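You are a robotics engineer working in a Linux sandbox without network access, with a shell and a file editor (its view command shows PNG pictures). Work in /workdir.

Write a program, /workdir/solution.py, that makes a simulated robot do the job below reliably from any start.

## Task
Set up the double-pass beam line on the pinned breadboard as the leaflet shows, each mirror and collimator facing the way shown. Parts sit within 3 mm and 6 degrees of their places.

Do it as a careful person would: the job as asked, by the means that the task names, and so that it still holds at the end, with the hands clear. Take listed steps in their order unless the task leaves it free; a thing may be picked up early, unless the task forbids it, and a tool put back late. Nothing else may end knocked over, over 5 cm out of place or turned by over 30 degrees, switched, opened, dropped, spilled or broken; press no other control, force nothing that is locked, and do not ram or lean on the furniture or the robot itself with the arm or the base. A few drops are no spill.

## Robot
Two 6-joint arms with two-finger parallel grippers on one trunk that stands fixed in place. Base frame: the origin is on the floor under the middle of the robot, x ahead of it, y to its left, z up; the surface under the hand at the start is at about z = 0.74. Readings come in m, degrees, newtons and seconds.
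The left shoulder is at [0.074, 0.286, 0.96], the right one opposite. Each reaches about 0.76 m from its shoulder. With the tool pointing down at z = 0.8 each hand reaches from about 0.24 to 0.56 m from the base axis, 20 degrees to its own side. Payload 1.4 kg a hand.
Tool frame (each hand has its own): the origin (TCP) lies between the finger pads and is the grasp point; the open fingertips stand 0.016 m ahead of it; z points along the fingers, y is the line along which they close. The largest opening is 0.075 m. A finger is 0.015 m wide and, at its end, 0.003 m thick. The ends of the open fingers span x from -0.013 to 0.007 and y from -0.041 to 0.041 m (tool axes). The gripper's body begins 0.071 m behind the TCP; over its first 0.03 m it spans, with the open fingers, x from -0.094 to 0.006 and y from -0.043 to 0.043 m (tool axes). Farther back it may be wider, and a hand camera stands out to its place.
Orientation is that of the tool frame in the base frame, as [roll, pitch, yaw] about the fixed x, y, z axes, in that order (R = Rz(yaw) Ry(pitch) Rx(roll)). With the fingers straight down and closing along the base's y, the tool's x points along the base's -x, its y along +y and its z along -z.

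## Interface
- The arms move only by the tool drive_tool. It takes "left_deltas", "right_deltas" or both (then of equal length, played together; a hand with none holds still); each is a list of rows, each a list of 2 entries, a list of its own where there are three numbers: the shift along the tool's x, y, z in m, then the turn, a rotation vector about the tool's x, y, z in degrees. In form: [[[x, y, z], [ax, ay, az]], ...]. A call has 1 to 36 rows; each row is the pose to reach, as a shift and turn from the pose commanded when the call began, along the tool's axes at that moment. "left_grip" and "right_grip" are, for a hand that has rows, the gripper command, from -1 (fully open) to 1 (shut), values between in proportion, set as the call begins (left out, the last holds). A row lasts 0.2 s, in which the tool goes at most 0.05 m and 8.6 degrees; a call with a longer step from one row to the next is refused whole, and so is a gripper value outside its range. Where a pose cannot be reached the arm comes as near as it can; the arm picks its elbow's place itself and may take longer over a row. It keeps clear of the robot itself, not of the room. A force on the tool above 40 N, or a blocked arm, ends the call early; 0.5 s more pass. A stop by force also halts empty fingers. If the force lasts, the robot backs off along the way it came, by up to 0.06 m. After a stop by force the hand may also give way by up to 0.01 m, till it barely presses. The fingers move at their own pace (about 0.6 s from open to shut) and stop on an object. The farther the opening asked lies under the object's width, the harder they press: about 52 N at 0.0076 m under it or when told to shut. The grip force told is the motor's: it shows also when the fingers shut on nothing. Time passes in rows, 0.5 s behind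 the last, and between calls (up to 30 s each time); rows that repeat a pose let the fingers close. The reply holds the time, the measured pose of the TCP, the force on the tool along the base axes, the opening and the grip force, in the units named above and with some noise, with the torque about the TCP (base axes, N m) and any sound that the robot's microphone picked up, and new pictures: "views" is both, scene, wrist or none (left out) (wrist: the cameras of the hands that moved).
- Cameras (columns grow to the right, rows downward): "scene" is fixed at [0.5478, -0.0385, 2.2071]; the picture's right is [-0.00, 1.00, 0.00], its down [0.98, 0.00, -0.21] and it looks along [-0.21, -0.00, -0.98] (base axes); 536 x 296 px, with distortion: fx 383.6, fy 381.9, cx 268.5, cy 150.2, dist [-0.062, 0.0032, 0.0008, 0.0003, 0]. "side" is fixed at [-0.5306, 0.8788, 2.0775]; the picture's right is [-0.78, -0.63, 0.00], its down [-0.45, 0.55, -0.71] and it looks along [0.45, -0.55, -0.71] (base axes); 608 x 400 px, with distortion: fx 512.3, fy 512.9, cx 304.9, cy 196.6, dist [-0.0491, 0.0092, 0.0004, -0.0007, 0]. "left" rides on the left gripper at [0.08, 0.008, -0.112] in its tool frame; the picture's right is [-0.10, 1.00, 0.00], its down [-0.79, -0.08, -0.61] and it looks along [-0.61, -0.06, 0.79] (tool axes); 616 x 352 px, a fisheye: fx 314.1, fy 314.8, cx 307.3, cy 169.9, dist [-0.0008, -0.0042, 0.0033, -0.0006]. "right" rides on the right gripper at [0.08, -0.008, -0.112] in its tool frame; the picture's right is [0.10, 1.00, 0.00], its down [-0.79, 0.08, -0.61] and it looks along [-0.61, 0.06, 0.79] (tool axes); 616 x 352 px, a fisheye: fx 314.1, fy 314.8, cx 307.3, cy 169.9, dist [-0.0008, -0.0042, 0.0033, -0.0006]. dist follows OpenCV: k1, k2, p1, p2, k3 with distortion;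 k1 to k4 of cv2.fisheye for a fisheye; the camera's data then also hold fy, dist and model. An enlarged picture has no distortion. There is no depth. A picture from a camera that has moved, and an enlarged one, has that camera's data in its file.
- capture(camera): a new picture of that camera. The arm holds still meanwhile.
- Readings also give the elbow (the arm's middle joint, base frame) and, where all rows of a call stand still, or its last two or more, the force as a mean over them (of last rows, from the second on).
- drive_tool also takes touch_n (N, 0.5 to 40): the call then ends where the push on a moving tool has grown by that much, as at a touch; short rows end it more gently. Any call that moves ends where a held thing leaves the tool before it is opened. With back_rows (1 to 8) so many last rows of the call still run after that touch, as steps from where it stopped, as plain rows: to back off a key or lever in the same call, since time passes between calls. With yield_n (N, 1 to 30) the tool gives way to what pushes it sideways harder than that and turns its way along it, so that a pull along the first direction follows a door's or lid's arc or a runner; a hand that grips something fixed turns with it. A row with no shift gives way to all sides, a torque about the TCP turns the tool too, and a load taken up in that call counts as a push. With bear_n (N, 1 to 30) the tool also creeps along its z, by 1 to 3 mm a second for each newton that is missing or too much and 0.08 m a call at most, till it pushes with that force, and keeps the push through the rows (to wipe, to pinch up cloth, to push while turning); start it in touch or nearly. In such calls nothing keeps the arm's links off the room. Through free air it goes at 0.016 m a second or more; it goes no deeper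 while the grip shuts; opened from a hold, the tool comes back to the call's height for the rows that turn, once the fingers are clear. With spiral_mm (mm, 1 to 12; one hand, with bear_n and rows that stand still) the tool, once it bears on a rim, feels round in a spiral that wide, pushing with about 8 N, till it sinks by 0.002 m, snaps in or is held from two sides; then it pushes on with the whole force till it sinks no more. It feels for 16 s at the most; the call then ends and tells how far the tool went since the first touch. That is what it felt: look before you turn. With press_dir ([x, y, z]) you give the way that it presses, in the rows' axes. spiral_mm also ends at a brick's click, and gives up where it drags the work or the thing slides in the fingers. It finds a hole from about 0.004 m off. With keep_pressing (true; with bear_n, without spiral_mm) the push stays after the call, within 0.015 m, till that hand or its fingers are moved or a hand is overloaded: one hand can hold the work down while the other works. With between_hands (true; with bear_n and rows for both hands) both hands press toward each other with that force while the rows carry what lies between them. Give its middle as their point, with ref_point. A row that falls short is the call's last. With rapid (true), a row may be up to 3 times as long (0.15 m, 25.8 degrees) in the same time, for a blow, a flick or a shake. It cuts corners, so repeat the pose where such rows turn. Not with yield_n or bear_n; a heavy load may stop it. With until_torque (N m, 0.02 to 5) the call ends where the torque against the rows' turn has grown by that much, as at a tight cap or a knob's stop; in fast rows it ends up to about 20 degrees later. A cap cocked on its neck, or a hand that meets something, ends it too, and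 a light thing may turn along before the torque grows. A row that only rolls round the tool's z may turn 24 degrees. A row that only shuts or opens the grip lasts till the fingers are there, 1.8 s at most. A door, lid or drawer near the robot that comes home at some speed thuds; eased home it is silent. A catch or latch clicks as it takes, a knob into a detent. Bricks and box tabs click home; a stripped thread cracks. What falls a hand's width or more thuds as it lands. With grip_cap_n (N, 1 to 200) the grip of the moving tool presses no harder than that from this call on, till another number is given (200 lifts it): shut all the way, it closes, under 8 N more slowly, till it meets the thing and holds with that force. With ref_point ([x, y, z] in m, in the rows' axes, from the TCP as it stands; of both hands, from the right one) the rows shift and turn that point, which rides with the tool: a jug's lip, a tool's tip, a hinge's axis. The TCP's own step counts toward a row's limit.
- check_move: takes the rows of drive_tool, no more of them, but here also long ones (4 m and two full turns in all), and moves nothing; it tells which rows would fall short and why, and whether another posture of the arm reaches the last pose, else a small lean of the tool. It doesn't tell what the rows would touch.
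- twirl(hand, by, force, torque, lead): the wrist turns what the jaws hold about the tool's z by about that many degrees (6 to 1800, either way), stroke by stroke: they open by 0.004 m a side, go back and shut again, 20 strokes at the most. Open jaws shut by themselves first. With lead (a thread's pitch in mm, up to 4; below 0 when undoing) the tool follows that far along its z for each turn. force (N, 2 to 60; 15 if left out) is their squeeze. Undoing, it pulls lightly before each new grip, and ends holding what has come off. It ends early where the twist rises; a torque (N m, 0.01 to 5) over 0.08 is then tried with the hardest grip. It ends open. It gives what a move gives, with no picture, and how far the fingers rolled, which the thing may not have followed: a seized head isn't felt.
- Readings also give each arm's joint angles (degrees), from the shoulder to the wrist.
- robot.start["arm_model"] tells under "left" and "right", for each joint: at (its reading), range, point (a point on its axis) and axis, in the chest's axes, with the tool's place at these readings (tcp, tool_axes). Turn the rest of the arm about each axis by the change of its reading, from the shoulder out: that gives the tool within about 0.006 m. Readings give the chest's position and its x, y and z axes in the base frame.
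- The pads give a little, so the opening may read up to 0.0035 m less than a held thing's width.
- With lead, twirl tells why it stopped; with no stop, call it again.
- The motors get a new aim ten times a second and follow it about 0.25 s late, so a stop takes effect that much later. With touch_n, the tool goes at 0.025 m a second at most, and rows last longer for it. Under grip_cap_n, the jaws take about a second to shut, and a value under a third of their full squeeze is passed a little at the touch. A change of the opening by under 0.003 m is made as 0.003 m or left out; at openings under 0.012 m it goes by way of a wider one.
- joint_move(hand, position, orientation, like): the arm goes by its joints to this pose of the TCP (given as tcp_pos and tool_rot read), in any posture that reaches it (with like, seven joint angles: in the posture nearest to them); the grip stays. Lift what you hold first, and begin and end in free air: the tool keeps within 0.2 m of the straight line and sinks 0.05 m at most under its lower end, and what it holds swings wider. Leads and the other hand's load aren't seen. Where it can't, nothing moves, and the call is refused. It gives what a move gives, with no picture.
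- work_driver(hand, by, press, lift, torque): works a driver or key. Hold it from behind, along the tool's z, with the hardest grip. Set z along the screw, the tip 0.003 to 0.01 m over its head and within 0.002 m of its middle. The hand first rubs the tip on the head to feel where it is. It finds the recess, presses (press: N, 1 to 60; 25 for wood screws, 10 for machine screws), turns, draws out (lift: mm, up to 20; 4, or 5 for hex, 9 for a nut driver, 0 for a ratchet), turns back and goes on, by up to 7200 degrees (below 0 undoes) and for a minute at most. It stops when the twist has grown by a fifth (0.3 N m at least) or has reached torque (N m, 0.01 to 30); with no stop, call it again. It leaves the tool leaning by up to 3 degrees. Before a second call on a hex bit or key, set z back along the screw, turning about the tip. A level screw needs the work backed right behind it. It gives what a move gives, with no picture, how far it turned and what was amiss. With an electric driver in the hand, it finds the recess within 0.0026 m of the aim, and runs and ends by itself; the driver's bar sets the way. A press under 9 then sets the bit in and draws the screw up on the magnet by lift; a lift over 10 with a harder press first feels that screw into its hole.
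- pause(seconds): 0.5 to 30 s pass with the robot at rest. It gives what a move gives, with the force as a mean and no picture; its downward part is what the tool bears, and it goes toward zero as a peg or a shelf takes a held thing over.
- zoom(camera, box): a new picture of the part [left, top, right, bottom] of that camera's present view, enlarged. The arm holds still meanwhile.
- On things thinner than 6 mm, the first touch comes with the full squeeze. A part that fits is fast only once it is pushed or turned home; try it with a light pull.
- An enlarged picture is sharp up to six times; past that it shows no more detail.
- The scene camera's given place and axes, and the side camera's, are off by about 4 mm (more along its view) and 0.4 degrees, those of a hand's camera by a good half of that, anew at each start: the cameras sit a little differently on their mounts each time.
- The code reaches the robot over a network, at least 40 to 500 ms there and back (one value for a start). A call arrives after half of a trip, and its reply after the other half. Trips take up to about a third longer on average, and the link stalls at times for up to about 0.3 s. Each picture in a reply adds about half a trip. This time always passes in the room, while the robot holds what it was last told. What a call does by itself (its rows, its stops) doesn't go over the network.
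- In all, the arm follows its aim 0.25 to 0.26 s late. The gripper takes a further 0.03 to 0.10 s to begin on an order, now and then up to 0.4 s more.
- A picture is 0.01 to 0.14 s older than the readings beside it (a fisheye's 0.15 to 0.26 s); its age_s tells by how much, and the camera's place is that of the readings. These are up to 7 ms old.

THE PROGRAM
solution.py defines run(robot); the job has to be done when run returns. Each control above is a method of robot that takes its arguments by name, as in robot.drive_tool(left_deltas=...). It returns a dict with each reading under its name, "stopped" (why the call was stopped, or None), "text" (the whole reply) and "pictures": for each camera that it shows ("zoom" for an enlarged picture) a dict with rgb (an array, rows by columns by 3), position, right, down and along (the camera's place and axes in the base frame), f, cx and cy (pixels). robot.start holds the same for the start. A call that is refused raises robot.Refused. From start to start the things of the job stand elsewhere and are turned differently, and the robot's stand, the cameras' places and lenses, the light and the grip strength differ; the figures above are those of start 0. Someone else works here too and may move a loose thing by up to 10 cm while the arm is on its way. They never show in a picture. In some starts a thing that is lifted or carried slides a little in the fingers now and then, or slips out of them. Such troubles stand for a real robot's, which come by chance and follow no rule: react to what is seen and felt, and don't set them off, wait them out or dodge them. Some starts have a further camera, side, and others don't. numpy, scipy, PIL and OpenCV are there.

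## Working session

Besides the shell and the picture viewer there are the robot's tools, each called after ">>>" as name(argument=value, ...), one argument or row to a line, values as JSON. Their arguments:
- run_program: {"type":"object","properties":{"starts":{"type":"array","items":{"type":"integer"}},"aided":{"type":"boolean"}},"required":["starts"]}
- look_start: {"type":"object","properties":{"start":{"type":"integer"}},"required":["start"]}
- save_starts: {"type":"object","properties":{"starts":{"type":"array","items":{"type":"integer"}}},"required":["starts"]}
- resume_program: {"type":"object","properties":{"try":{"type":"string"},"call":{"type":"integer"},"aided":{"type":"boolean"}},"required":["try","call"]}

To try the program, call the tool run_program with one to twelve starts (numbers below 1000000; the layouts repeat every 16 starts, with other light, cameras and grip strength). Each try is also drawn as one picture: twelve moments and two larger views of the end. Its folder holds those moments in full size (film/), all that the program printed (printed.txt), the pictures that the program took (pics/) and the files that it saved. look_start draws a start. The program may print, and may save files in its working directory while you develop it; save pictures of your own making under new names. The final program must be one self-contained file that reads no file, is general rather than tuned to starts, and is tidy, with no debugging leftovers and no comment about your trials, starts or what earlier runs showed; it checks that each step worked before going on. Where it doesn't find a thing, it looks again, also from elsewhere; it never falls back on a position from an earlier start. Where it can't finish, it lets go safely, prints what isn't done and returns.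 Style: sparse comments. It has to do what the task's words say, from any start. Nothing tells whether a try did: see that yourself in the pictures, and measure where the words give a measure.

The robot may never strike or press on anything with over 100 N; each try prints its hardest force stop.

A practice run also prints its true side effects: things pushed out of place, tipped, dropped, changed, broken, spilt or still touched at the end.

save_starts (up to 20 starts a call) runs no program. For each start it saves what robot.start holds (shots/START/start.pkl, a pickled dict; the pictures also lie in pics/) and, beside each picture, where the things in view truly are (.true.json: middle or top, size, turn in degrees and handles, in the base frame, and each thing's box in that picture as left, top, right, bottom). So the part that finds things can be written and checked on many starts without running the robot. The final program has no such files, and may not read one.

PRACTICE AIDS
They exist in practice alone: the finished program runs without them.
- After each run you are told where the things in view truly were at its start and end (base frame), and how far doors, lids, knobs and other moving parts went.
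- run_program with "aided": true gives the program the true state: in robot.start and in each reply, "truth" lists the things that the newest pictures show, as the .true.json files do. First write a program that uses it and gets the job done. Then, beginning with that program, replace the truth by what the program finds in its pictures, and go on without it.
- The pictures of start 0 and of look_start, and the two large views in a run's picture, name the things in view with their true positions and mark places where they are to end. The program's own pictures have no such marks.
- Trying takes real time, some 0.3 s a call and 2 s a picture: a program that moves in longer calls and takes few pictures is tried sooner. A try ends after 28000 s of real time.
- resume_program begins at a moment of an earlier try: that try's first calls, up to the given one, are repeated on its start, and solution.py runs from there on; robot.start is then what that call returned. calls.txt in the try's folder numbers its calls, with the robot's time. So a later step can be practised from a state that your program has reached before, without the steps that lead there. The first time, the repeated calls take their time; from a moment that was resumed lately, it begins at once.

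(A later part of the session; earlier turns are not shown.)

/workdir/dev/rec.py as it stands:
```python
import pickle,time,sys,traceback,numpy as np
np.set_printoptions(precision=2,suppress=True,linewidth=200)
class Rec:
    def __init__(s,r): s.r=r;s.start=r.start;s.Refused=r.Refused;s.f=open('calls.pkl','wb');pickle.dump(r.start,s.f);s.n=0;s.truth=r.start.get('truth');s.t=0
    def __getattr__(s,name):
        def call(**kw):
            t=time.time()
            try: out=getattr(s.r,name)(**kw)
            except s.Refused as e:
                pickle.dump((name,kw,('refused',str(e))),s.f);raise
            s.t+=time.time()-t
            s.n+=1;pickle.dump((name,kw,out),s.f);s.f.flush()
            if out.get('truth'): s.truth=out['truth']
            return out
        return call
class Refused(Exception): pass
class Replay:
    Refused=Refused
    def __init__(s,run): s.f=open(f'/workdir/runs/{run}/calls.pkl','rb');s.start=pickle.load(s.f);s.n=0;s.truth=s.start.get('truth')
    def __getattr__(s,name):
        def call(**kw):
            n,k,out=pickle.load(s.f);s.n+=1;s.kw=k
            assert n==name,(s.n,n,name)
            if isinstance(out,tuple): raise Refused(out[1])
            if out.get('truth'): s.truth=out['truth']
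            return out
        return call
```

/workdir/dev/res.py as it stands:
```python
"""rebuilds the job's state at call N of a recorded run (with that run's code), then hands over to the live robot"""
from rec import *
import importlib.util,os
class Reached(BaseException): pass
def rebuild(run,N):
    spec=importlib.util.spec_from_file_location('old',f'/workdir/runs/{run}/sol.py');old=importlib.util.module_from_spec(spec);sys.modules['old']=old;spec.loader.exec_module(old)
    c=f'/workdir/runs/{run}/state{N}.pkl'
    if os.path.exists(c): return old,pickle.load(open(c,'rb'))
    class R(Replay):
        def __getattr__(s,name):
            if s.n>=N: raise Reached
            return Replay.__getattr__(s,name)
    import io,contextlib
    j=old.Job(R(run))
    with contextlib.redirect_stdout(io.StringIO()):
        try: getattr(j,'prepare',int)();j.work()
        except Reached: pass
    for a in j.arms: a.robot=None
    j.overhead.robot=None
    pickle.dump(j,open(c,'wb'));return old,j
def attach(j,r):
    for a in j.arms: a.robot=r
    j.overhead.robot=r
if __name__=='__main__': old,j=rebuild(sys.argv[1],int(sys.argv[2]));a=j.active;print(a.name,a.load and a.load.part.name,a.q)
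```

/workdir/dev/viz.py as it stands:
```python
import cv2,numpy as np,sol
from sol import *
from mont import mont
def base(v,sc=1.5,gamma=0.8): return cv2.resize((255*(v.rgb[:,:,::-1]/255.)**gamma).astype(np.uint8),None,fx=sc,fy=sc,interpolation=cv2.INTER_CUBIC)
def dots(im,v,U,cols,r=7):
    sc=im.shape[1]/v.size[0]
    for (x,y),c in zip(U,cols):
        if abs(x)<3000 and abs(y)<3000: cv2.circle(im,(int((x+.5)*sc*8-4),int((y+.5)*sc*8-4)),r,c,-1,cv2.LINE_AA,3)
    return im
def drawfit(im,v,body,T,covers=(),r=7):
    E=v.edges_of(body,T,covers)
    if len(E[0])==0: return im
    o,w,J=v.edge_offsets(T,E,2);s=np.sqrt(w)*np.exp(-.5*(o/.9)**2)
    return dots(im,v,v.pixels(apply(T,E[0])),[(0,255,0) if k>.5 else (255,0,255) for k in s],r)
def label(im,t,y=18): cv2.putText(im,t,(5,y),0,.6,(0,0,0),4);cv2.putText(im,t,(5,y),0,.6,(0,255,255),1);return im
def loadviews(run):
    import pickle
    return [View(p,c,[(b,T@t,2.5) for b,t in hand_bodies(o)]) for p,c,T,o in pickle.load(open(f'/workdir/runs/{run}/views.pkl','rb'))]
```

```bash
cd /workdir && cat src/p5*
```

```text
# ---------------------------------------------------------------- planning

CRUISE, HOPELESS = 75.0, 20.0
BOWS = sorted((np.array([0, -a, b, c, 0, 0]) for a in (0, 3, 7, 12, 20, 30) for b in (-12, -5, 0, 8, 20)
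               for c in (-10, 0, 12)), key=norm)
ORDER = [range(len(FAR_ROW)), range(len(FAR_ROW), PINNED), range(PINNED, len(STATIONS))]


class Carry(namedtuple('Carry', 'cost arm part grasp width goal station skew', defaults=(None, 0))):
    """With a skew, the fingers come down askew and turn the part as they close."""

    @property
    def target(self):
        return turned(self.part.T, self.skew) @ self.grasp


def cheapest(*carries):
    return min(filter(None, carries), key=lambda carry: carry.cost, default=None)


class Bench:
    """What is known to stand where, and which moves that leaves free."""

    def __init__(self, arms):
        self.arms, self.parts, self.rack, self.mistakes = arms, [], {}, []
        self.leaflet, self.rng = (leaflet_stand(600), shift(150, 0, TABLE)), np.random.default_rng(0)

    def seated(self, station):
        return next((part for part in self.parts if part.station == station), None)

    def undone(self):
        return [station for k, station in enumerate(STATIONS) if not self.seated(k)]

    def add(self, part, least):
        """Notes a part if it was seen clearly enough, and more clearly than one too many of its kind."""
        if part.score < least or (FIXTURES.distance(part.middle) < 0 and not on_board(part.middle)):
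            return False
        if part.name not in self.missing():
            rival = min((other for other in self.parts if other.name == part.name), key=lambda other: other.score)
            if rival.score > part.score or rival.station is not None:
                return False
            self.parts.remove(rival)
        for other in self.mistaken(part):
            part.carries, part.failures = other.carries, other.failures
        self.parts.append(part)
        self.note_slot(part)
        return True

    def strike_off(self, part):
        self.parts.remove(part)
        self.mistakes.append(part)

    def mistaken(self, part):
        """The parts of this kind that were struck off at this place."""
        return [other for other in self.mistakes if part.name == other.name and norm(part.middle - other.middle) < 12]

    def note_slot(self, part, sure=False):
        if part.with_slot and not on_board(part.middle) and (sure or part.name not in self.rack):
            self.rack[part.name] = shift(*part.T[:2, 3], RACK_FLOOR) @ turn('z', 90)

    def missing(self):
        names = [name for name, _ in STATIONS]
        for part in self.parts:
            names.remove(part.name)
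        return sorted(set(names))

    def stances(self, name, point, tipped):
        """How a part may stand or lie near a point."""
        kind, level = KINDS[name], shift(z=2 if on_board(point, 5) else ground(point))
        if name in HOLDER_OF:
            poses = [shift(z=8 if on_board(point) else RACK_FLOOR) @ turn('z', -90)]
        else:
            poses = list(level @ turn('z', np.arange(0, 180 if kind.twofold else 360, 12)))
        if tipped:
            poses += [T for rest in kind.rests for T in level @ turn('z', np.arange(0, 360, 12)) @ rest]
        return poses

    def leanings(self, name, point):
        """A sample of all the ways in which a part may lean on something near a point."""
        poses = np.array([pose(R) for R in Rotation.random(2000, self.rng).as_matrix()])
        poses[:, 2, 3] = ground(point) + 3 - apply_each(poses, KINDS[name].body.corners)[..., 2].min(1)
        return poses

    def bodies(self, *skipped):
        return [(part.kind.body, part.T) for part in self.parts if part not in skipped] + [
            (RACK_POSTS, T) for T in self.rack.values()]

    def covers(self, *skipped):
        return [(body, T, 1.5) for body, T in self.bodies(*skipped)]

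    def gap(self, arm, angles, points):
        """How far points of the tool stay from the furniture and the robot's trunk at these joint angles."""
        P, (stand, where) = apply_each(arm.tool(angles), points), self.leaflet
        gaps = [FIXTURES.distance(P), stand.distance(apply(inv(where), P)) - 5,
                TRUNK.distance(apply_each(forward(arm.side, angles), points))]
        return np.min(gaps, 0).min(-1)

    def hover(self, T, load=NOTHING):
        """How far to rise from a tool pose before moving sideways."""
        return max(CRUISE - apply(T, np.vstack([hand_points(40), load]))[:, 2].min(), 20)

    def spare(self, arm, part, where, grasp, width, skew=0, slack=0):
        """How much wider than the part the hand can open at a grasp; 0 if it does not fit there."""
        T = turned(where, skew) @ grasp
        q, room = arm.solve(T)
        top = arm.above(q, self.hover(T) + 15)
        if min(room, arm.room(top)) < 3 - slack:
            return 0
        others = [apply(at, body.skin) for body, at in self.bodies(part) if norm(at[:3, 3] - T[:3, 3]) < 220]
        clouds = [(apply(inv(T), np.vstack(others + [NOTHING])), 3.5),
                  (apply(inv(T) @ where, part.kind.body.skin), 1.5)]
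        down = -300 * T[2, :3]
        for spare in (32, 24) if skew else (16, 12, 8):
            opening = round(width + spare)
            hand = hand_bodies(opening) + [(CAMERA, np.eye(4))]
            gap = self.gap(arm, np.array([q, top]), hand_points(opening)).min()
            if opening <= 75 and gap > 0.5 - slack and not any(
                    body.blocks(P - at[:3, 3], P - at[:3, 3] + down, margin - slack).any()
                    for body, at in hand for P, margin in clouds):
                return spare
        return 0

    def tightness(self, arm, part, where, grasp, width, skew=0):
        """A cost for little room round the fingers, and for a hand camera that looks from behind the deck."""
        spare = self.spare(arm, part, where, grasp, width, skew)
        blind = hidden(where[None, :3, 3], (where @ grasp @ arm.eye)[:3, 3] + (0, 0, 50), [arm.deck])[0]
        return max(16 - spare, 0) ** 2 / 80 + 3 * blind if spare else np.inf

    def strain(self, arm, poses):
        """A cost for working at tool poses; infinite out of reach."""
        q, room = arm.solve(poses)
        lean, outward = np.arcsin(-poses[..., 2, 0]) / RAD, 180 - q[..., 1:4].sum(-1)
        cost = ((lean - 10) / 40) ** 2 + 3 * np.maximum(1 - room / 28, 0) ** 2 + np.maximum(outward - 40, 0) / 8
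        lowest = (poses[..., 2, :3] @ hand_points(14).T).min(-1) + poses[..., 2, 3]
        return np.where((room > 6) & (poses[..., 2, 2] < -0.45) & (lowest > TABLE - 2), cost, np.inf)

    def usable(self, part, rest, places, skew=0, leaning=False):
        """The grasps for a rest that suit one of these places, each as its cost, the arm and its number."""
        grasps, widths, prices = part.kind.grasps(rest)
        found = []
        for arm, k in product(self.arms, range(len(grasps))):
            poses = np.array(places) @ (part.kind.release(0, grasps[k]) if leaning else np.eye(4))
            strains, cost = self.strain(arm, turned(poses, skew) @ grasps[k]), HOPELESS
            for i in np.argsort(strains)[:40]:
                if strains[i] < cost:
                    cost = min(cost, strains[i] + self.tightness(arm, part, poses[i], grasps[k], widths[k], skew))
            if cost < HOPELESS:
                found.append((cost + prices[k] + part.dislike(arm, grasps[k]), arm, k))
        return found

    def taken(self, part, station):
        """Whether another loose part is in the way at a station."""
        P = apply(STATIONS[station][1], part.kind.body.skin)
        return any(other.kind.body.distance(apply(inv(other.T), P)).min() < 2
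                   for other in self.parts if other is not part and other.station is None)

    def direct(self, part, station):
        """The best carry straight to the station, or None."""
        if part.rest or self.taken(part, station):
            return None
        grasps, widths, prices = part.grasps
        best = None
        for arm, goal in product(self.arms, self.goals(station)):
            costs = prices + 0.5 * self.strain(arm, part.T @ grasps) + self.strain(arm, goal @ grasps)
            for k in np.argsort(costs)[:20]:
                cost, limit = costs[k] + part.dislike(arm, grasps[k]), best.cost if best else np.inf
                for where in (part.T, goal):
                    if cost < limit:
                        cost += self.tightness(arm, part, where, grasps[k], widths[k])
                if cost < limit:
                    best = Carry(cost, arm, part, grasps[k], widths[k], goal, station)
        return best

    def free_spots(self, part, rest=0):
        """Poses on the open bench or, for a frame, in empty slots, with a cost for each."""
        spots = np.array(list(product(range(-200, 131, 15), range(-310, 341, 15), [TABLE])), float)
        gap = np.minimum(np.maximum(abs(spots[:, 0]) - 79, abs(spots[:, 1]) - 194),
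                         self.leaflet[0].distance(apply(inv(self.leaflet[1]), spots)) - 30)
        for body, T in self.bodies(part):
            gap = np.minimum(gap, norm((spots - apply(T, body.centre))[:, :2]) - (45 if body is RACK_POSTS else 25))
        order = np.argsort(-gap)
        spots = thin_out(np.c_[spots, gap][order][gap[order] > 42] * (1, 1, 0, 1e-3), 55)
        ways = turn('z', np.arange(0, 180 if part.kind.twofold and not rest else 360, 22.5)) @ part.kind.rests[rest]
        found = [(shift(x, y, TABLE) @ T, max(65 - gap * 1e3, 0) / 40) for x, y, _, gap in spots for T in ways]
        if part.name in HOLDER_OF and not rest:
            frames = [other.T[:3, 3] for other in self.parts if other.name in HOLDER_OF]
            found = [(T, cost + 5) for T, cost in found] + [
                (T @ turn('z', yaw), 0) for _, T in self.slots() for yaw in (0, 180)
                if norm(np.array(frames) - T[:3, 3]).min() > 15]
        return np.reshape([T for T, _ in found], (-1, 4, 4)), np.array([cost for _, cost in found])

    def slots(self):
        """What can take a frame, and where the frame then stands."""
        return [(part, part.T @ shift(z=8)) for k in HOLDER_OF.values() if (part := self.seated(k))]

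    def onward(self, part, station, rest, spots):
        """Lower bounds of the cost of going on from spots, and a function for the true one.
        An upright part goes on to its station, one that lies to where it can be stood up."""
        grasps, widths, _ = part.kind.grasps(rest)
        places = self.free_spots(part)[0] if rest else self.goals(station)
        ways = [(cost + self.strain(arm, spots @ grasps[k]), arm, k)
                for cost, arm, k in self.usable(part, rest, places, leaning=rest > 0)]
        worst = np.inf if rest else HOPELESS

        def true_cost(i):
            best = worst
            for costs, arm, k in sorted(ways, key=lambda way: way[0][i]):
                if costs[i] < best:
                    best = min(best, costs[i] + self.tightness(arm, part, spots[i], grasps[k], widths[k]))
            return best

        return np.min([np.full(len(spots), worst)] + [costs for costs, *_ in ways], 0), true_cost

    def relay(self, part, station, rest, picks):
        """The best carry by one of these picks to a free spot, where the part is left in that rest; or None."""
        spots, crowding = self.free_spots(part, rest)
        if not picks or not len(spots):
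            return None
        grasps, widths, _ = part.grasps
        bounds, true_cost = self.onward(part, station, rest, spots)
        way = norm(spots[:, :2, 3] - part.T[:2, 3]) + norm(spots[:, :2, 3] - STATIONS[station][1][:2, 3])
        goals = {k: spots @ part.kind.release(rest, grasps[k]) if part.rest else spots for _, _, k, _ in picks}
        totals = np.array([0.5 * (cost + self.strain(arm, goals[k] @ grasps[k])) for cost, arm, k, _ in picks])
        totals += bounds + crowding + way / 600 + 3 * (1 + part.carries) * bool(rest)
        checked = set()
        while np.isfinite(totals.min()) and len(checked) < 1500:
            n, i = np.unravel_index(totals.argmin(), totals.shape)
            _, arm, k, skew = picks[n]
            if i not in checked:
                totals[:, i] += true_cost(i) - bounds[i]
                checked.add(i)
            elif (n, i) not in checked:
                totals[n, i] += self.tightness(arm, part, goals[k][i], grasps[k], widths[k])
                checked.add((n, i))
            else:
                return Carry(totals[n, i], arm, part, grasps[k], widths[k], goals[k][i], None, skew)

    def detour(self, part, station):
        """The first of two or more carries, or None. A part that lies may have to be laid another way first."""
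        for skews in ((0,), (15, -15), (30, -30)):
            picks = [(*pick, skew) for skew in skews for pick in self.usable(part, part.rest, [part.T], skew)]
            for rests in ({0, part.rest}, range(1, len(part.kind.rests) if part.rest else 0)):
                if best := cheapest(*(self.relay(part, station, rest, picks) for rest in rests)):
                    return best

    def walled_in(self, part):
        """Whether the part would be hard to get at with the board filled."""
        ghosts = [Part(*STATIONS[k]) for k in range(PINNED) if not self.seated(k)]
        self.parts += ghosts
        costs = [cost for cost, *_ in self.usable(part, part.rest, [part.T])]
        del self.parts[len(self.parts) - len(ghosts):]
        return min(costs, default=np.inf) > 3.7

    def next_carry(self):
        """First come parts behind the board or loose on it; then the far row, the near row and the frames."""
        loose = [part for part in self.parts if part.station is None and part.carries < 10]
        wanted = [[(part, k) for k in group for part in loose if part.name == STATIONS[k][0] and not self.seated(k)
                   and (k < PINNED or self.seated(HOLDER_OF[part.name]))] for group in ORDER]
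        for part, station in dict(wanted[0] + wanted[1]).items():
            if part.middle[0] > 60 and not part.carries and self.walled_in(part):
                if carry := self.detour(part, station):
                    return carry
        astray = [(part, k) for pairs in wanted for part, k in pairs if on_board(part.middle)]
        for pairs in [astray] + wanted:
            carries = [self.direct(*pair) for pair in pairs]
            best = cheapest(*carries)
            if pairs and pairs is wanted[-1]:
                hardest = max(range(len(pairs)), key=lambda k: carries[k].cost if carries[k] else np.inf)
                best = carries[hardest] or self.detour(*pairs[hardest]) or best
            if best and best.cost > 4 and best.station is not None:
                other = self.detour(best.part, best.station)
                return other if other and other.cost + 1 + best.part.carries < best.cost else best
            if best := best or next(filter(None, (self.detour(*pair) for pair in pairs)), None):
                return best

    def goals(self, station):
        name, T = STATIONS[station]
        return [T, T @ turn('z', 180)] if KINDS[name].twofold else [T]
```

```bash
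cd /workdir && cat src/p6*
```

```text
# ---------------------------------------------------------------- the job

class Job:
    def __init__(self, robot):
        self.arms = [Arm(robot, name, shift(-500, 0, -752)) for name in ('right', 'left')]
        self.overhead, self.bench = Overhead(robot, self.arms), Bench(self.arms)
        self.active = None

    @staticmethod
    def rest_angles(arm):
        return backward(arm.side, shift(160, 570 * arm.side, 1000) @ tool_down(70 * arm.side))[0]

    def find_board(self):
        for arm in self.arms:
            arm.jump(self.rest_angles(arm))
        first, doubt = self.overhead.stand, spread(15, 15, 7, 0.4, 0.4, 3)
        guesses = board_guesses(self.overhead.look((0, 0, 0), 950), 220)
        for clarity, width, guess in product((0.4, 0.2, 0), (320, 280, 400), guesses):
            self.overhead.stand = inv(guess) @ first
            fit = fit_board(self.overhead.look((0, 0, 0), width), doubt, clarity=clarity)
            if fit and fit.score > 0.45:
                self.overhead.stand = inv(fit.T) @ self.overhead.stand
                board = inv(self.overhead.stand)
                for arm in self.arms:
                    arm.stand = inv(shift(*board[:2, 3], 752) @ turn('z', heading(board)))
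                return
        raise Trouble('the breadboard was not found')

    def find_leaflet(self):
        for look in (lambda: self.look_at((200, 0, 60), 440, 350), lambda: self.overhead.look((220, 0, 60), 560)):
            if (view := look()) and (T := locate_leaflet(view)) is not None:
                self.bench.leaflet = (leaflet_stand(215), T)
                return
            self.park()

    def clutters(self):
        """Yields what shows from above and is not accounted for, a piece of the bench at a time."""
        self.park()
        for tile in product((-130, 130), (-240, 20, 280), [0]):
            yield Clutter(self.overhead.look(tile, 460), self.bench.covers() + [(*self.bench.leaflet, 0)])

    def identify(self, view, point, names, close):
        """Notes and returns the part at a point if it is one of these. A close view also tells one that has fallen."""
        bench = self.bench
        found = recognise(view, point, {name: bench.stances(name, point, close) for name in names}, bench.covers())
        merit = found.merit if found else 0
        if close and merit < 0.6:
            other = recognise(view, point, {name: bench.leanings(name, point) for name in names}, bench.covers(), True)
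            if other and other.score > 0.58 and other.explained > 0.52 and other.merit > merit + 0.04:
                found = other
        if found and found.explained > 0.3:
            part = Part(found.name, found.T, found.score)
            if (close or not bench.mistaken(part)) and bench.add(part, 0.5 if part.rest else 0.44):
                return part

    def survey(self):
        """Looks for all parts whose place is not known: from above, then with the hands' cameras."""
        bench = self.bench
        for clutter in self.clutters():
            for point in clutter.spots(0.25):
                names = bench.missing() + [part.name for part in bench.parts if part.score < 0.58]
                if names and not on_board(point) and self.identify(self.overhead.look(point, 190), point, names, False):
                    clutter.explain(bench.covers())
        self.verify_all(0.52)
        if bench.missing():
            self.search()

    def search(self):
        """Takes close looks where parts were last seen and at all that is not accounted for, the plainest first."""
        bench, clutters = self.bench, list(self.clutters())
        last_seen = [np.r_[part.middle[:2], TABLE + 15] for part in bench.mistakes if part.name in bench.missing()]
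        spots = list(thin_out(np.reshape(last_seen, (-1, 3)), 30))
        for least, yaw in ((0.65, 10), (0.65, -50), (0.42, 50), (0.27, -10)):
            for clutter in clutters:
                plain = list(clutter.spots(least))
                spots = [spot for spot in spots if all(norm(spot - other) > 30 for other in plain)]
                spots = plain + spots if least > 0.5 else spots + plain
            for spot in spots:
                if bench.missing() and (view := self.look_at(spot, 230, 280, yaw)):
                    if part := self.identify(view, spot, bench.missing(), True):
                        self.attempt(self.verify, part)

    def verify(self, part):
        """Looks at a loose part from other sides; it is struck off unless a look agrees with the one before."""
        for yaw in (-30, 30, 0):
            view = self.look_at(part.middle, 220, 280, yaw)
            if view and (change := self.locate(view, part)) is not None and change < 6:
                return
        self.bench.strike_off(part)

    def verify_all(self, score):
        for part in list(self.bench.parts):
            if part in self.bench.parts and part.station is None and part.score < score:
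                self.attempt(self.verify, part)

    def look_at(self, point, distance, size, yaw=0):
        """A picture of a point from whichever hand gets there, or None."""
        arms = self.arms[::-1] if point[1] > 0 else self.arms
        for further, arm, lean, more in product((0, 60, 120), arms, (0, 15, -15, 30, 45), (0, -30, 30)):
            q = self.viewpoint(arm, point, distance + further, yaw + more, lean)
            if q is not None:
                self.travel(arm, q, opening=0)
                return arm.look(size, point)

    def travel(self, arm, q, opening=None):
        """Goes to these joint angles, in a bow if the hand or its load would not stay clear otherwise."""
        if self.active not in (None, arm):
            self.park()
        self.active = arm
        points = np.vstack([hand_points(round(max(arm.opening, opening or 0))), arm.load_points])
        path = np.array([arm.q] + arm.line(arm.q, q))
        swell = np.sin(np.pi * np.linspace(0, 1, len(path))) ** 2

        def margins(way):
            heights = apply_each(arm.tool(way), points)[..., 2].min(1)
            return np.c_[heights, self.bench.gap(arm, way, points), arm.room(way)]

        extra = min(len(path), 20) * swell[:, None] * (1, 0.5, 0)
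        needed = np.minimum(margins(path[[0, -1]]).min(0), (CRUISE, 20, 10)) - 3 + extra
        best = None
        for bow in BOWS:
            way = path + swell[:, None] * bow
            lack = (needed - margins(way)).max()
            if not best or lack < best[0]:
                best = (lack, way)
            if lack <= 0:
                break
        arm.follow(best[1][1:], opening)

    def park(self):
        if self.active:
            self.travel(self.active, self.rest_angles(self.active))
        self.active = None

    def viewpoint(self, arm, target, distance, yaw, lean, roll=0):
        """Joint angles from which the target shows just ahead of the fingers, or None."""
        T = tool_down(yaw, lean, roll)
        ray = (T @ arm.eye)[:3, :3] @ unit(np.array([0, -0.25, 1]))
        T[:3, 3] = np.asarray(target) - distance * ray - (T @ arm.eye)[:3, 3]
        q, room = arm.solve(T)
        height = apply(T, hand_points(0))[:, 2].min() - CRUISE
        return q if min(room, height, self.bench.gap(arm, q[None], hand_points(0))[0]) > 20 else None

    def sight_board(self, arm, view):
        """Corrects a view by the board's lines, which calibrate the arm too, or else by the parts on the board."""
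        bench, doubt = self.bench, arm.board_doubt()
        seated = [part for part in bench.parts if part.station is not None]
        if fit := fit_board(view, doubt, bench.covers()):
            arm.learn(inv(view.camera) @ fit.T, fit.cov)
        elif seated:
            body = filled_board(tuple(part.station for part in seated))
            fit = Fit(view, body, np.eye(4), doubt, narrowing(3 * view.scale(view.on_level(view.middle, 0))),
                      bench.covers(*seated))
        if fit and fit.score > 0.45:
            view.move(inv(fit.T))
        return fit

    def calibrate(self, arm):
        """Looks at the board from many postures, first from afar."""
        rng = np.random.default_rng(0)
        options = []
        for _ in range(600):
            target = (rng.uniform(-20, 20), rng.uniform(-130, 130), 0)
            distance, yaw = rng.uniform(230, 370), rng.uniform(-100, 100)
            q = self.viewpoint(arm, target, distance, yaw, rng.uniform(-20, 35), rng.uniform(-20, 20))
            if q is not None:
                options.append((q, distance - 2 * abs(yaw)))
        options = np.array([q for q, _ in sorted(options, key=lambda o: -o[1])])
        chosen = [0]
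        for _ in range(24):
            self.travel(arm, options[chosen[-1]], opening=0)
            self.sight_board(arm, arm.look(280))
            if len(arm.sightings) >= 12:
                return
            gaps = norm((options[:, None] - options[chosen]) * (1.5, 1.5, 1, 1, 1.5, 0.6)).min(1)
            chosen.append(int(gaps[:max(len(options) * len(chosen) // 4, 1)].argmax()))
        raise Trouble(f'the {arm.name} arm does not see the breadboard well enough')
```

```bash
cd /workdir && cat src/p7*
```

```text
    def overlook(self, arm, q, point):
        """Joint angles above these from which a point shows well."""
        best = None
        for nod in range(0, 40, 3):
            look = q + (0, 0, 0, nod, 0, 0)
            look = arm.above(look, self.bench.hover(arm.tool(look)))
            if nod and (arm.room(look) < 6 or self.bench.gap(arm, look[None], hand_points(60))[0] < 5):
                break
            best, seen = look, apply(inv(arm.tool(look) @ arm.eye), point)
            if -seen[1] < 0.3 * seen[2]:
                break
        return best

    def sight(self, view, part, slack, with_slot=None):
        """The best sighting of a part near its known pose, whichever way it faces."""
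        def attempt(T, *sigmas):
            doubt = level_doubt(T, slack, slack, *sigmas, 2 * slack)
            return Sighting(view, part.name, T, doubt, slack, covers, with_slot)

        covers = [c for c in self.bench.covers(part) if not with_slot or norm((c[1] - part.T)[:2, 3]) > 10]
        certain = part.with_slot if part.name in HOLDER_OF else part.kind.twofold or part.rest
        found = []
        for way in [part] if certain else [part, Part(part.name, part.T @ part.kind.reverse)]:
            level = likelier(attempt(way.settled, 0.6, 0.2, 0.2), attempt(way.settled, 3, 0.3, 0.3))
            found.append(likelier(level, attempt(way.T, 3, 2, 2)))
        return max(found, key=lambda sighting: sighting.score + sighting.facing)

    def locate(self, view, part):
        """Tells how far a loose part is from where it was thought, None if it is hidden. If gone, it is struck off."""
        bench, best = self.bench, self.sight(view, part, 4, part.with_slot)
        sure = best.score > 0.6
        if not sure:
            if best.hidden:
                return None
            names = sorted({other.name for other in bench.parts if other.station is None} | set(bench.missing()))
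            stances = {name: bench.stances(name, part.middle, name == part.name and part.rest) for name in names}
            best = likelier(best, recognise(view, part.middle, stances, bench.covers(part)) or best)
        if best.score < 0.43 or best.name != part.name:
            bench.strike_off(part)
            bench.add(Part(best.name, best.T, best.score), 0.55)
            raise Trouble(f'the {part.name} is not where it was seen')
        change = untwist(inv(part.T) @ best.T)
        part.T, part.score = best.T, max(best.score, part.score)
        bench.note_slot(part, sure)
        return max(norm(change[:3]), norm(change[3:]))

    def approach(self, carry):
        """Poises the open fingers just over the part and tells how far; None if the carry no longer suits it."""
        arm, part, bench = carry.arm, carry.part, self.bench
        spare = bench.spare(arm, part, part.T, carry.grasp, carry.width, carry.skew)
        self.travel(arm, self.overlook(arm, arm.solve(carry.target)[0], part.middle), carry.width + spare)
        arm.jump(arm.command)
        for look in range(4):
            change = self.locate(arm.look(280, part.middle), part) or 0
            if change > 12 or bench.spare(arm, part, part.T, carry.grasp, carry.width, carry.skew, 1.5) < spare:
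                return None
            top = max(apply(part.T, part.kind.body.corners)[:, 2].max() + 5, 48)
            over = top - apply(carry.target, hand_points(round(arm.opening)))[:, 2].min()
            if look and change < 3.5:
                return over
            if look:
                arm.rise(bench.hover(arm.tool()))
            arm.lower(arm.above(arm.solve(carry.target)[0], over), bench.hover(carry.target) - over)

    def pick(self, carry):
        """Takes the part up; False if the carry has to be planned anew."""
        arm, part = carry.arm, carry.part
        if (over := self.approach(carry)) is None:
            self.lift(arm)
            return False
        opening, spot = arm.opening, carry.target[:3, 3]
        there = arm.home_in((0, 0, 0), spot + (0, 0, over), (0.5, 0.4, 0.4))
        if there:
            arm.reach((0, 0, 0), spot)
        if not there or not arm.home_in((0, 0, 0), spot, (0.2, 0.3, 0.3)):
            raise Trouble(f'the fingers did not get round the {part.name}')
        arm.grip(0)
        if not arm.holds(carry.width):
            arm.grip(opening)
            raise Trouble(f'the {part.name} was not gripped squarely')
        arm.load = Load(part, inv(arm.tool()) @ turned(part.T, carry.skew), carry.grasp, carry.width)
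        self.lift(arm)
        return True

    def lift(self, arm):
        arm.rise(self.bench.hover(arm.tool(), arm.load_points))

    def sight_load(self, arm):
        """Sees how the load sits in the fingers, and returns the view."""
        load, part, tool = arm.load, arm.load.part, arm.tool()
        if not arm.holds(load.width):
            raise Trouble(f'the {part.name} has slipped')
        view, covers = arm.look(280, apply(tool @ load.hold, (0, 0, 10))), self.bench.covers(part)
        seen, kind, lead = (view.bare(), HELD[part.name], 0.15) if part.name in HELD else (view, None, 0.05)
        doubt = level_doubt(load.anchor, 0.7, 0.7, 0.7, 0.5, 0.25, 0.4)
        best = firm = Sighting(seen, part.name, tool @ load.anchor, doubt, 3, covers, kind)
        moved = norm(apply(inv(tool @ load.anchor), firm.T[:3, 3])) > 2.2
        poor = firm.score < (0.5 if kind else load.score - 0.1)
        if (moved or poor) and not (kind and firm.T[2, 3] < POST_HEIGHT + 6):
            doubt = level_doubt(load.hold, 5, 1.5, 5, 1.5, 8, 1.5)
            for x, z, angle in sorted(product((0, -6, 6), (0, -5, 5, 10), (0, -10, 10)), key=norm):
                start = tool @ shift(x, 0, z) @ turn('y', angle) @ load.hold
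                slid = Sighting(seen, part.name, start, doubt, 3, covers, kind)
                slide = untwist(inv(tool) @ slid.T @ inv(load.anchor))
                if norm(slide[:3]) < 13 and norm(slide[3:]) < 16:
                    best = likelier(best, slid, lead if best is firm else 0.03)
                if best.score > max(load.score - 0.04, 0.64):
                    break
        if best.score > 0.45:
            load.hold, load.score = inv(tool) @ best.T, max(best.score, 0.6)
            if moved or best is not firm:
                load.anchor = load.hold
        part.T = tool @ load.hold
        return view

    def sight_goal(self, arm, goal):
        """Looks at the load and the board; tells by what the arm's pose has to be corrected."""
        part, view = arm.load.part, self.sight_load(arm)
        self.sight_board(arm, view)
        correction = view.camera @ inv(arm.tool() @ arm.eye)
        for holder, slot in self.bench.slots():
            if norm(slot[:3, 3] - goal[:3, 3]) < 5:
                doubt = level_doubt(holder.T, 0.6, 0.6, 0.1, 0.1, 0.1, 1)
                sighting = Sighting(view, holder.name, holder.T, doubt, 1.5, self.bench.covers(holder))
                if sighting.score > 0.45:
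                    correction = holder.T @ inv(sighting.T) @ correction
        part.T = correction @ arm.tool() @ arm.load.hold
        return correction

    def spare(self, arm, goal):
        load = arm.load
        return self.bench.spare(arm, load.part, goal, inv(load.hold), load.width, 0, 2.5)

    def seat(self, arm, goal):
        """Lines the load up just over the pins or the slot, and lets it down until it is home."""
        load, bench = arm.load, self.bench
        entry = POST_HEIGHT if load.part.name in HOLDER_OF else PIN_HEIGHT
        # The camera judges least well along its view, so further tries vary the aim that way.
        along = unit((goal @ inv(load.hold))[:3, 0] * (1, 1, 0))
        variations, error, correction = [0, 0, 1.2, -1.2, 2.2, -2.2], 0.5 * along, np.eye(4)
        for attempt in range(9):
            wanted = shift(*(error + variations[0] * along + (0, 0, entry))) @ goal
            q = arm.swung(arm.solve(inv(correction) @ wanted @ inv(load.hold))[0], 6, load.foot)
            arm.lower(q, bench.hover(arm.tool(q), load.points), load.foot)
            for look in range(4):
                correction = self.sight_goal(arm, goal)
                aim = inv(correction) @ wanted
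                there = arm.steer(arm.q, load.foot, aim[:3, 3])
                askew = untwist(inv(aim) @ arm.tool(there) @ load.hold)[3:]
                if max(norm(askew[:2]) / 2.5, abs(askew[2]) / 1.5) > 1 + attempt / 6:
                    break
                if look and (abs(there - arm.q)[3:5] < 0.2 + 0.03 * look).all():
                    if self.press(arm, goal, aim[:3, 3], entry):
                        return
                    variations.append(variations.pop(0))
                    # Resting on top, the load shows by its height how far off it is seen along the view.
                    excess = load.part.T[2, 3] - goal[2, 3] - entry
                    if abs(excess) < 2:
                        ray = unit((arm.tool() @ arm.eye)[:3, 3] - apply(arm.tool(), load.foot))
                        error = 0.3 * along + ray * np.clip(0.8 * excess / max(ray[2], 0.2), -2.5, 2.5)
                    break
                arm.home_in(load.foot, aim[:3, 3], (0.35, 0.12, 0.14), 6)
            self.lift(arm)
            if not self.spare(arm, goal):
                break
        load.jammed = True
        raise Trouble(f'the {load.part.name} did not go home')

    def press(self, arm, goal, mouth, entry):
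        """Swings the load into the mouth by the shoulder alone, then shakes it home."""
        def depth():
            return mouth[2] - apply(arm.tool(), foot)[2]

        foot = arm.load.foot
        arm.glide(np.linspace(arm.q, arm.swung(arm.q, depth() - 7, foot), 13)[1:])
        for _ in range(3):
            if (before := depth()) > entry - 1:
                break
            arm.shake(foot, mouth - (0, 0, entry if before > 6 else before), 6)
            if depth() < max(before + 2, 4):
                break
        arm.send([arm.eased()] * 2)
        self.sight_goal(arm, goal)
        off = untwist(inv(goal) @ arm.load.part.T)
        return norm(off[:2]) < (5 if off[2] < 2 else 3) and off[2] < entry / 2 and norm(off[3:]) < 6

    def put(self, arm, goal):
        """Carries the load over and sets it down."""
        load, bench = arm.load, self.bench
        T = goal @ inv(load.hold)
        self.travel(arm, arm.above(arm.solve(T)[0], bench.hover(T, load.points)))
        self.sight_load(arm)
        if not self.spare(arm, goal):
            raise Trouble(f'the {load.part.name} has shifted too much in the fingers')
        if on_board(goal[:3, 3]):
            self.seat(arm, goal)
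        else:
            self.set_down(arm, goal)
        self.let_go(arm, goal)

    def set_down(self, arm, goal):
        T = shift(z=-3) @ goal @ inv(arm.load.hold)
        arm.lower(arm.solve(T)[0], self.bench.hover(T, arm.load.points), arm.load.foot)

    def let_go(self, arm, goal):
        arm.grip(arm.load.width + np.clip(self.spare(arm, goal), 8, 12))
        arm.load.part.T, arm.load = Part(arm.load.part.name, goal).settled, None
        self.lift(arm)

    def put_aside(self, arm):
        """Sets the load down on a free spot, upright if the hand can do that."""
        load, bench, kind = arm.load, self.bench, arm.load.part.kind
        for rest in range(len(kind.rests)):
            spots, costs = bench.free_spots(load.part, rest)
            costs[load.jammed & (spots[:, 2, 3] > 0) & (rest == 0)] = np.inf
            spots = spots @ kind.release(rest, inv(load.hold))
            costs += norm(spots[:, :3, 3] - arm.tool()[:3, 3]) / 600 + bench.strain(arm, spots @ inv(load.hold))
            for k in np.argsort(costs)[:150]:
                if np.isfinite(costs[k]) and self.spare(arm, spots[k]):
                    return self.put(arm, spots[k])
        self.put_back(arm)

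    def put_back(self, arm):
        load = arm.load
        self.travel(arm, arm.above(arm.solve(load.source @ inv(load.hold))[0], CRUISE))
        self.set_down(arm, load.source)
        self.let_go(arm, load.source)

    def recover(self, arm):
        """Gets the hand up and empty."""
        load = arm.load
        self.lift(arm)
        if arm.stopped:
            arm.jump(arm.q)
        if load and arm.holds(load.width):
            self.put_aside(arm)
        elif load:
            if arm.opening > 1.5:
                self.put_back(arm)
            self.bench.strike_off(load.part)
            arm.load = None

    def attempt(self, step, *arguments):
        """Takes a step and tells whether it went through; if not, the hand is brought back to a safe state."""
        for tries in range(5):
            try:
                self.recover(self.active) if tries else step(*arguments)
                return not tries
            except Trouble as trouble:
                print(trouble)
        raise Trouble(f'the {self.active.name} arm cannot get clear')

    def sight_seat(self, view, part, station):
        """A sighting of a part near its station and, if it sits there, its pose by the plan."""
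        sighting = self.sight(view, part, 2)
        goal = min(self.bench.goals(station), key=lambda goal: norm(untwist(inv(goal) @ sighting.T)[3:]))
        if norm(untwist(inv(goal) @ sighting.T)[3:]) < 20:
            seated = Sighting(view, part.name, goal, spread(0.4, 0.4, 0.3, 0.3, 0.3, 0.5), 1.5, self.bench.covers(part))
            sighting = sighting if is_home(sighting.T, goal) else likelier(seated, sighting, 0.1)
        return sighting, goal if is_home(sighting.T, goal) else None

    def judge(self, view, part, station):
        """Notes whether a part sits at its station; False if the view does not show it well."""
        sighting, home = self.sight_seat(view, part, station)
        if sighting.score < 0.45:
            return False
        part.T, part.station, part.score = (sighting.T, None, sighting.score) if home is None else (home, station, 1)
        return True

    def confirm(self, part, station, view=None):
        """Checks that a part sits at its station, from further sides if need be."""
        shown = False
        for yaw in (None, 0, -40, 40):
            if yaw is not None or not view:
                view = self.look_at(part.middle, 210, 280, yaw or 0)
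            if view:
                self.sight_board(self.active, view)
                shown |= self.judge(view, part, station)
            if shown and (part.station is not None or yaw is not None):
                return
        self.bench.strike_off(part)

    def perform(self, carry):
        arm, part = carry.arm, carry.part
        if self.pick(carry):
            self.put(arm, carry.goal)
            if carry.station is not None:
                self.travel(arm, self.overlook(arm, arm.above(arm.q, -30), part.middle))
                self.confirm(part, carry.station, arm.look(280, part.middle))

    def inspect(self):
        """Checks once more all parts that have been set."""
        bench = self.bench
        unchecked = [part for station in range(len(STATIONS)) if (part := bench.seated(station))]
        while unchecked:
            first = unchecked.pop(0)
            view = self.look_at(first.middle, 230, 280)
            self.confirm(first, first.station, view)
            for part in list(unchecked):
                if view and view.shows(apply(part.T, part.kind.body.corners)).all():
                    sighting, home = self.sight_seat(view, part, part.station)
                    if sighting.score > 0.55 and home is not None:
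                        unchecked.remove(part)

    def prepare(self):
        self.find_board()
        for arm in self.arms:
            self.calibrate(arm)
        self.find_leaflet()

    def work(self):
        bench = self.bench
        for _ in range(4):
            self.attempt(self.survey)
            for _ in range(45):
                if not (carry := bench.next_carry()):
                    break
                carry.part.carries += 1
                if not self.attempt(self.perform, carry):
                    carry.part.failures.append((carry.arm, carry.grasp))
                if carry.part not in bench.parts:
                    self.attempt(self.survey)
            if self.attempt(self.inspect) and not bench.undone():
                return
            self.verify_all(np.inf)

    def finish(self):
        """Lets go, takes the hands away and tells what is not done."""
        arm = self.active
        if arm and arm.load:
            with suppress(Trouble):
                lowest = min(apply(arm.tool(), arm.load.points), key=lambda point: point[2])
                arm.rise(ground(lowest) - lowest[2])
            with suppress(Trouble):
                self.let_go(arm, arm.tool() @ arm.load.hold)
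        with suppress(Trouble):
            self.park()
        for name, T in self.bench.undone():
            print(f'not done: the {name} at x {T[0, 3]:.0f}, y {T[1, 3]:.0f} mm on the breadboard')


def run(robot):
    job = Job(robot)
    try:
        job.prepare()
        job.work()
    except Trouble as trouble:
        print(trouble)
    job.finish()
```

```bash
cd /workdir && ls runs | tail -15; cat dev/drive.py
```

```text
028_start117
028_start118
028_start119
028_start120
028_start121
028_start122
028_start123
029_start101
029_start105
029_start106
029_start108
029_start109
029_start110
029_start96
029_start99
"""development wrapper: logs the job's steps, draws its sightings"""
from rec import *
import sol,os
from sol import *
from viz import *
def hook(cls,name,after):
    f=getattr(cls,name)
    def g(*a,**k):
        try: out=f(*a,**k)
        except Trouble as e: say(f'!! {name}: {e}');raise
        after(out,*a,**k);return out
    setattr(cls,name,g)
S={}
def say(*a): print(f"[{S['r'].n} {time.time()-S['t']:.0f}s]",*a,file=S['log'],flush=True)
def setup(r,logname='log.txt'):
    S.update(r=r,t=time.time(),log=open(logname,'w'))
    from t6 import desc
    hook(Bench,'next_carry',lambda c,b: say('\n== CARRY',(desc(c),'rest',c.part.rest,Part(c.part.name,c.goal).rest,c.part.middle[:2].round().tolist()) if c else None))
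    hook(Job,'survey',lambda o,j,*a: say('survey missing',j.bench.missing(),[(p.name[:6],*p.T[:2,3].round().astype(int).tolist(),round(heading(p.T)),round(float(p.score),2)) for p in j.bench.parts if p.station is None]))
    hook(Job,'identify',lambda o,j,v,p,n,c: c and say(' identify',p[:2].round(),n,o and (o.name,o.T[:3,3].round(),o.rest,round(float(o.score),2))))
    hook(Job,'verify',lambda o,j,p: say(' VERIFY',p.name,p in j.bench.parts))
    hook(Job,'find_leaflet',lambda o,j: say('leaflet',untwist(j.bench.leaflet[1])))
    hook(Job,'calibrate',lambda o,j,a: say('cal',a.name,a.cal[:6],a.cal[18:24],np.abs(a.board_errors(a.cal,a.sightings)).mean(0)))
    f=Job.sight
    def sight(j,view,part,slack,*a):
        o=f(j,view,part,slack,*a);say(f' sight {part.name} {o.score:.2f}',untwist(inv(part.T)@o.T),'z',o.T[2,3].round(1));return o
    Job.sight=sight
    hook(Arm,'reach',lambda o,a,p,g: say(' reach mm',apply(a.tool(),p)-g,'give %.3f'%a.ways[0,2]))
    h=Arm.home_in
    def hi(a,p,g,t,height=0):
        n=S['r'].n;o=h(a,p,g,t,height);say(' home_in',o,S['r'].n-n,'nudges',(a.swung(a.steer(a.q,p,g),height,p)-a.q)[STEERED]);return o
    Arm.home_in=hi
    hook(Arm,'grip',lambda o,a,w: say(f' grip {w:.0f} -> {a.opening:.1f}'))
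    g=Job.sight_load
    def sl(j,arm):
        L=arm.load;an=L.anchor;h=L.hold;v=g(j,arm)
        def d(h): return np.r_[h[:3,3]-an[:3,3],untwist(h@inv(an))[3:]].round(1).tolist()
        say(f' load {L.score:.2f}',d(L.hold),'SLID' if L.anchor is not an else '','UNSEEN' if L.hold is h else '');return v
    Job.sight_load=sl
    hook(Job,'sight_board',lambda o,j,a,v: len(a.sightings)>12 and say(' board',(f'{o.score:.2f} n{o.count}',untwist(o.T).round(2).tolist(),np.sqrt(o.cov.diagonal()).round(2).tolist()) if o else None))
    hook(Job,'sight_goal',lambda o,j,a,goal: say(' off goal',untwist(inv(goal)@a.load.part.T),'corr',None if o is None else apply(o,goal[:3,3])-goal[:3,3]))
    hook(Arm,'shake',lambda o,a,p,g,f: say(' shake',apply(a.tool(),p)-g))
    hook(Job,'press',lambda o,*a: say(' PRESS',o))
    hook(Job,'judge',lambda o,j,v,p,k: say(' JUDGE',p.name,k,p.station,o))
    hook(Job,'inspect',lambda o,j: say('INSPECTED undone',[n for n,_ in j.bench.undone()]))
    for n in('perform','recover','work'): hook(Job,n,lambda *a:None)
def droppy(r,parts=4,frames=2):
    """practice only: lets chosen parts fall on their first lift"""
    rng=np.random.default_rng(int(r.start['pictures']['scene']['rgb'].sum()))
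    names=sorted(set(n for n,_ in STATIONS[:PINNED]))+['holder']*2
    todo=list(rng.choice(names,parts,replace=False))+list(rng.choice(list(HOLDER_OF),frames,replace=False))
    f=Job.pick
    def pick(j,c):
        if c.part.name not in todo or c.part.rest: return f(j,c)
        j.lift=lambda arm: None if arm.load else Job.lift(j,arm)
        try: ok=f(j,c)
        finally: del j.lift
        if not ok: return ok
        todo.remove(c.part.name);h=rng.uniform(25,75);c.arm.rise(h);c.arm.grip(c.width+10);c.arm.grip(0);say(f' DROPPED {c.part.name} from {h:.0f} at',c.part.middle[:2].round())
        raise Trouble('dropped')
    Job.pick=pick
def run(robot):
    r=Rec(robot)
    if os.path.exists('/workdir/dev/DROPS') and r.truth: open('drops.txt','w').write(open('/workdir/dev/DROPS').read());droppy(r,*map(int,open('/workdir/dev/DROPS').read().split()))
    setup(r);open('sol.py','w').write(open(sol.__file__).read())
    try: sol.run(r)
    except Exception: say(traceback.format_exc());print('CRASH',traceback.format_exc()[-300:])
    say('end; robot time',round(r.t))

def resume(robot,run,N,survey=False):
    """goes on from between two carries of an earlier run, with the present code"""
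    import subprocess
    c=f'/workdir/runs/{run}/state{N}.pkl'
    if not os.path.exists(c): subprocess.run(['python3','/workdir/dev/res.py',run,str(N)],cwd='/workdir/dev')
    sys.modules['old']=sol;j=pickle.load(open(c,'rb'));r=Rec(robot);setup(r);open('sol.py','w').write(open(sol.__file__).read());open('from.txt','w').write(c)
    for a in j.arms: a.robot=r;a.blocked=False
    j.overhead.robot=r
    for p in j.bench.parts: p.kind=KINDS[p.name]
    f=j.survey
    def once(*a): j.survey=f
    if not survey: j.survey=once
    try:
        try: j.work()
        except Trouble as e: print(e)
        j.finish()
    except Exception: say(traceback.format_exc());print('CRASH',traceback.format_exc()[-300:])
    say('end; robot time',round(r.t))
```

```bash
cd /workdir && grep -n '!!' runs/029_start101/log.txt | cut -c1-200; echo; grep -n '!!\|CARRY' runs/029_start109/log.txt | tail -50 | cut -c1-220; ls runs/029_start109 runs/029_start109/film
```

```text
50:[163 389s] !! perform: dropped
195:[335 744s] !! perform: dropped
329:[553 1143s] !! perform: the left arm was stopped: stopped in row 14 (left hand): the held thing left the tool; the commanded pose is now the measured one
508:[801 1622s] !! perform: dropped
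513:[813 1637s] !! perform: the red frame is not where it was seen
526:[879 1710s] !! perform: the red frame is not where it was seen
539:[942 1773s] !! perform: the red frame is not where it was seen
550:[1002 1831s] !! perform: the red frame is not where it was seen
570:[1071 1917s] !! perform: dropped
588:[1138 1991s] !! perform: dropped
605:[1206 2057s] !! perform: dropped
708:[1368 2367s] !! grip: the right arm was stopped: out of reach
709:[1368 2367s] !! perform: the right arm was stopped: out of reach
734:[1474 2590s] !! verify: the yellow frame is not where it was seen
765:[1532 2767s] !! perform: the green frame is not where it was seen
800:[1653 3030s] !! verify: the yellow frame is not where it was seen

178:[396 823s] !! perform: the isolator is not where it was seen
181:== CARRY ('isolator>1 r c1.8 tilt45/45 w28 room16/67', 'rest', 0, 0, [129.0, -86.0])
276:== CARRY ('iris>7 r c3.6 tilt35/35 w30 room21/38', 'rest', 0, 0, [125.0, 5.0])
303:== CARRY ('modulato>None r c2.2 tilt40/36 w30 room50/42', 'rest', 4, 0, [-131.0, 36.0])
315:== CARRY ('modulato>4 r c0.5 tilt15/15 w24 room82/30', 'rest', 0, 0, [-185.0, 65.0])
342:== CARRY ('end mirr>None l c1.9 tilt10/10 w28 room77/82', 'rest', 0, 0, [-50.0, 298.0])
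354:== CARRY ('end mirr>8 r c0.6 tilt10/10 w28 room77/36', 'rest', 0, 0, [-183.0, 110.0])
381:== CARRY ('shutter>11 r c0.4 tilt10/10 w14 room70/73', 'rest', 0, 0, [-158.0, -79.0])
408:== CARRY ('output c>12 r c0.5 tilt10/10 w14 room54/79', 'rest', 0, 0, [-174.0, -156.0])
435:== CARRY ('holder>10 l c1.1 tilt35/35 w14 room58/29', 'rest', 0, 0, [109.0, 239.0])
463:== CARRY ('folding >9 r c1.9 tilt25/25 w28 room43/11', 'rest', 0, 0, [-170.0, -311.0])
490:== CARRY ('red fram>13 r c0.5 tilt25/25 w6 room94/29', 'rest', 0, 0, [31.0, -313.0])
501:[763 1579s] !! perform: dropped
514:== CARRY ('yellow f>15 r c0.4 tilt10/10 w6 room76/30', 'rest', 0, 0, [-41.0, -265.0])
525:[831 1691s] !! perform: dropped
532:== CARRY ('yellow f>15 r c0.4 tilt10/10 w6 room75/30', 'rest', 0, 0, [-42.0, -266.0])
559:== CARRY ('green fr>16 r c0.4 tilt10/10 w6 room73/65', 'rest', 0, 0, [-41.0, -313.0])
570:[908 1819s] !! perform: dropped
577:== CARRY ('blue fra>14 r c0.4 tilt15/15 w6 room72/41', 'rest', 0, 0, [31.0, -265.0])
588:[964 1889s] !! perform: dropped
595:== CARRY ('green fr>16 r c0.5 tilt14/25 w6 room77/92', 'rest', 0, 0, [-38.0, -315.0])
697:== CARRY ('blue fra>None r c9.7 tilt30/10 w48 room52/72', 'rest', 1, 1, [28.0, -295.0])
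709:== CARRY ('blue fra>None r c3.2 tilt35/55 w26 room51/21', 'rest', 1, 0, [-185.0, -205.0])
714:[1119 2231s] !! reach: the right arm was stopped: stopped in row 9 (right hand): the arm was blocked (forearm on something outside); the commanded pose is now the measured one
715:[1119 2231s] !! perform: the right arm was stopped: stopped in row 9 (right hand): the arm was blocked (forearm on something outside); the commanded pose is now the measured one
717:== CARRY ('blue fra>None r c4.4 tilt35/55 w26 room52/21', 'rest', 1, 0, [-183.0, -206.0])
722:[1128 2254s] !! reach: the right arm was stopped: stopped in row 10 (right hand): the arm was blocked; the commanded pose is now the measured one
723:[1128 2254s] !! perform: the right arm was stopped: stopped in row 10 (right hand): the arm was blocked; the commanded pose is now the measured one
725:== CARRY ('blue fra>None r c5.7 tilt35/55 w26 room52/21', 'rest', 1, 0, [-182.0, -207.0])
730:[1138 2278s] !! reach: the right arm was stopped: stopped in row 8 (right hand): the arm was blocked; the commanded pose is now the measured one
731:[1138 2278s] !! perform: the right arm was stopped: stopped in row 8 (right hand): the arm was blocked; the commanded pose is now the measured one
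733:== CARRY ('blue fra>None r c6.9 tilt35/55 w26 room52/21', 'rest', 1, 0, [-183.0, -206.0])
738:[1147 2301s] !! reach: the right arm was stopped: stopped in row 8 (right hand): the arm was blocked (forearm on something outside); the commanded pose is now the measured one
739:[1147 2301s] !! perform: the right arm was stopped: stopped in row 8 (right hand): the arm was blocked (forearm on something outside); the commanded pose is now the measured one
741:== CARRY ('blue fra>None r c8.2 tilt35/55 w26 room52/21', 'rest', 1, 0, [-183.0, -206.0])
748:[1157 2325s] !! perform: the fingers did not get round the blue frame
750:== CARRY ('blue fra>None r c9.4 tilt35/55 w26 room52/21', 'rest', 1, 0, [-182.0, -206.0])
755:[1166 2349s] !! reach: the right arm was stopped: stopped in row 10 (right hand): the arm was blocked (forearm on something outside); the commanded pose is now the measured one
756:[1166 2349s] !! perform: the right arm was stopped: stopped in row 10 (right hand): the arm was blocked (forearm on something outside); the commanded pose is now the measured one
758:== CARRY ('blue fra>None r c10.7 tilt35/55 w26 room52/21', 'rest', 1, 0, [-182.0, -206.0])
765:[1176 2373s] !! perform: the fingers did not get round the blue frame
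767:== CARRY ('blue fra>None r c11.9 tilt35/55 w26 room52/21', 'rest', 1, 0, [-182.0, -206.0])
772:[1185 2397s] !! reach: the right arm was stopped: stopped in row 8 (right hand): the arm was blocked; the commanded pose is now the measured one
773:[1185 2397s] !! perform: the right arm was stopped: stopped in row 8 (right hand): the arm was blocked; the commanded pose is now the measured one
775:== CARRY ('blue fra>None r c13.2 tilt35/55 w26 room52/21', 'rest', 1, 0, [-182.0, -206.0])
782:[1195 2423s] !! perform: the fingers did not get round the blue frame
784:== CARRY None
817:== CARRY None
850:== CARRY None
883:== CARRY None
runs/029_start109:
calls.pkl
calls.txt
drops.txt
film
film.png
log.txt
pics
printed.txt
sol.py
solution.py

runs/029_start109/film:
00_0s.png
01_76s.png
02_141s.png
03_250s.png
04_403s.png
05_633s.png
06_1026s.png
07_1273s.png
08_1571s.png
09_1939s.png
10_2389s.png
11_2868s.png
```

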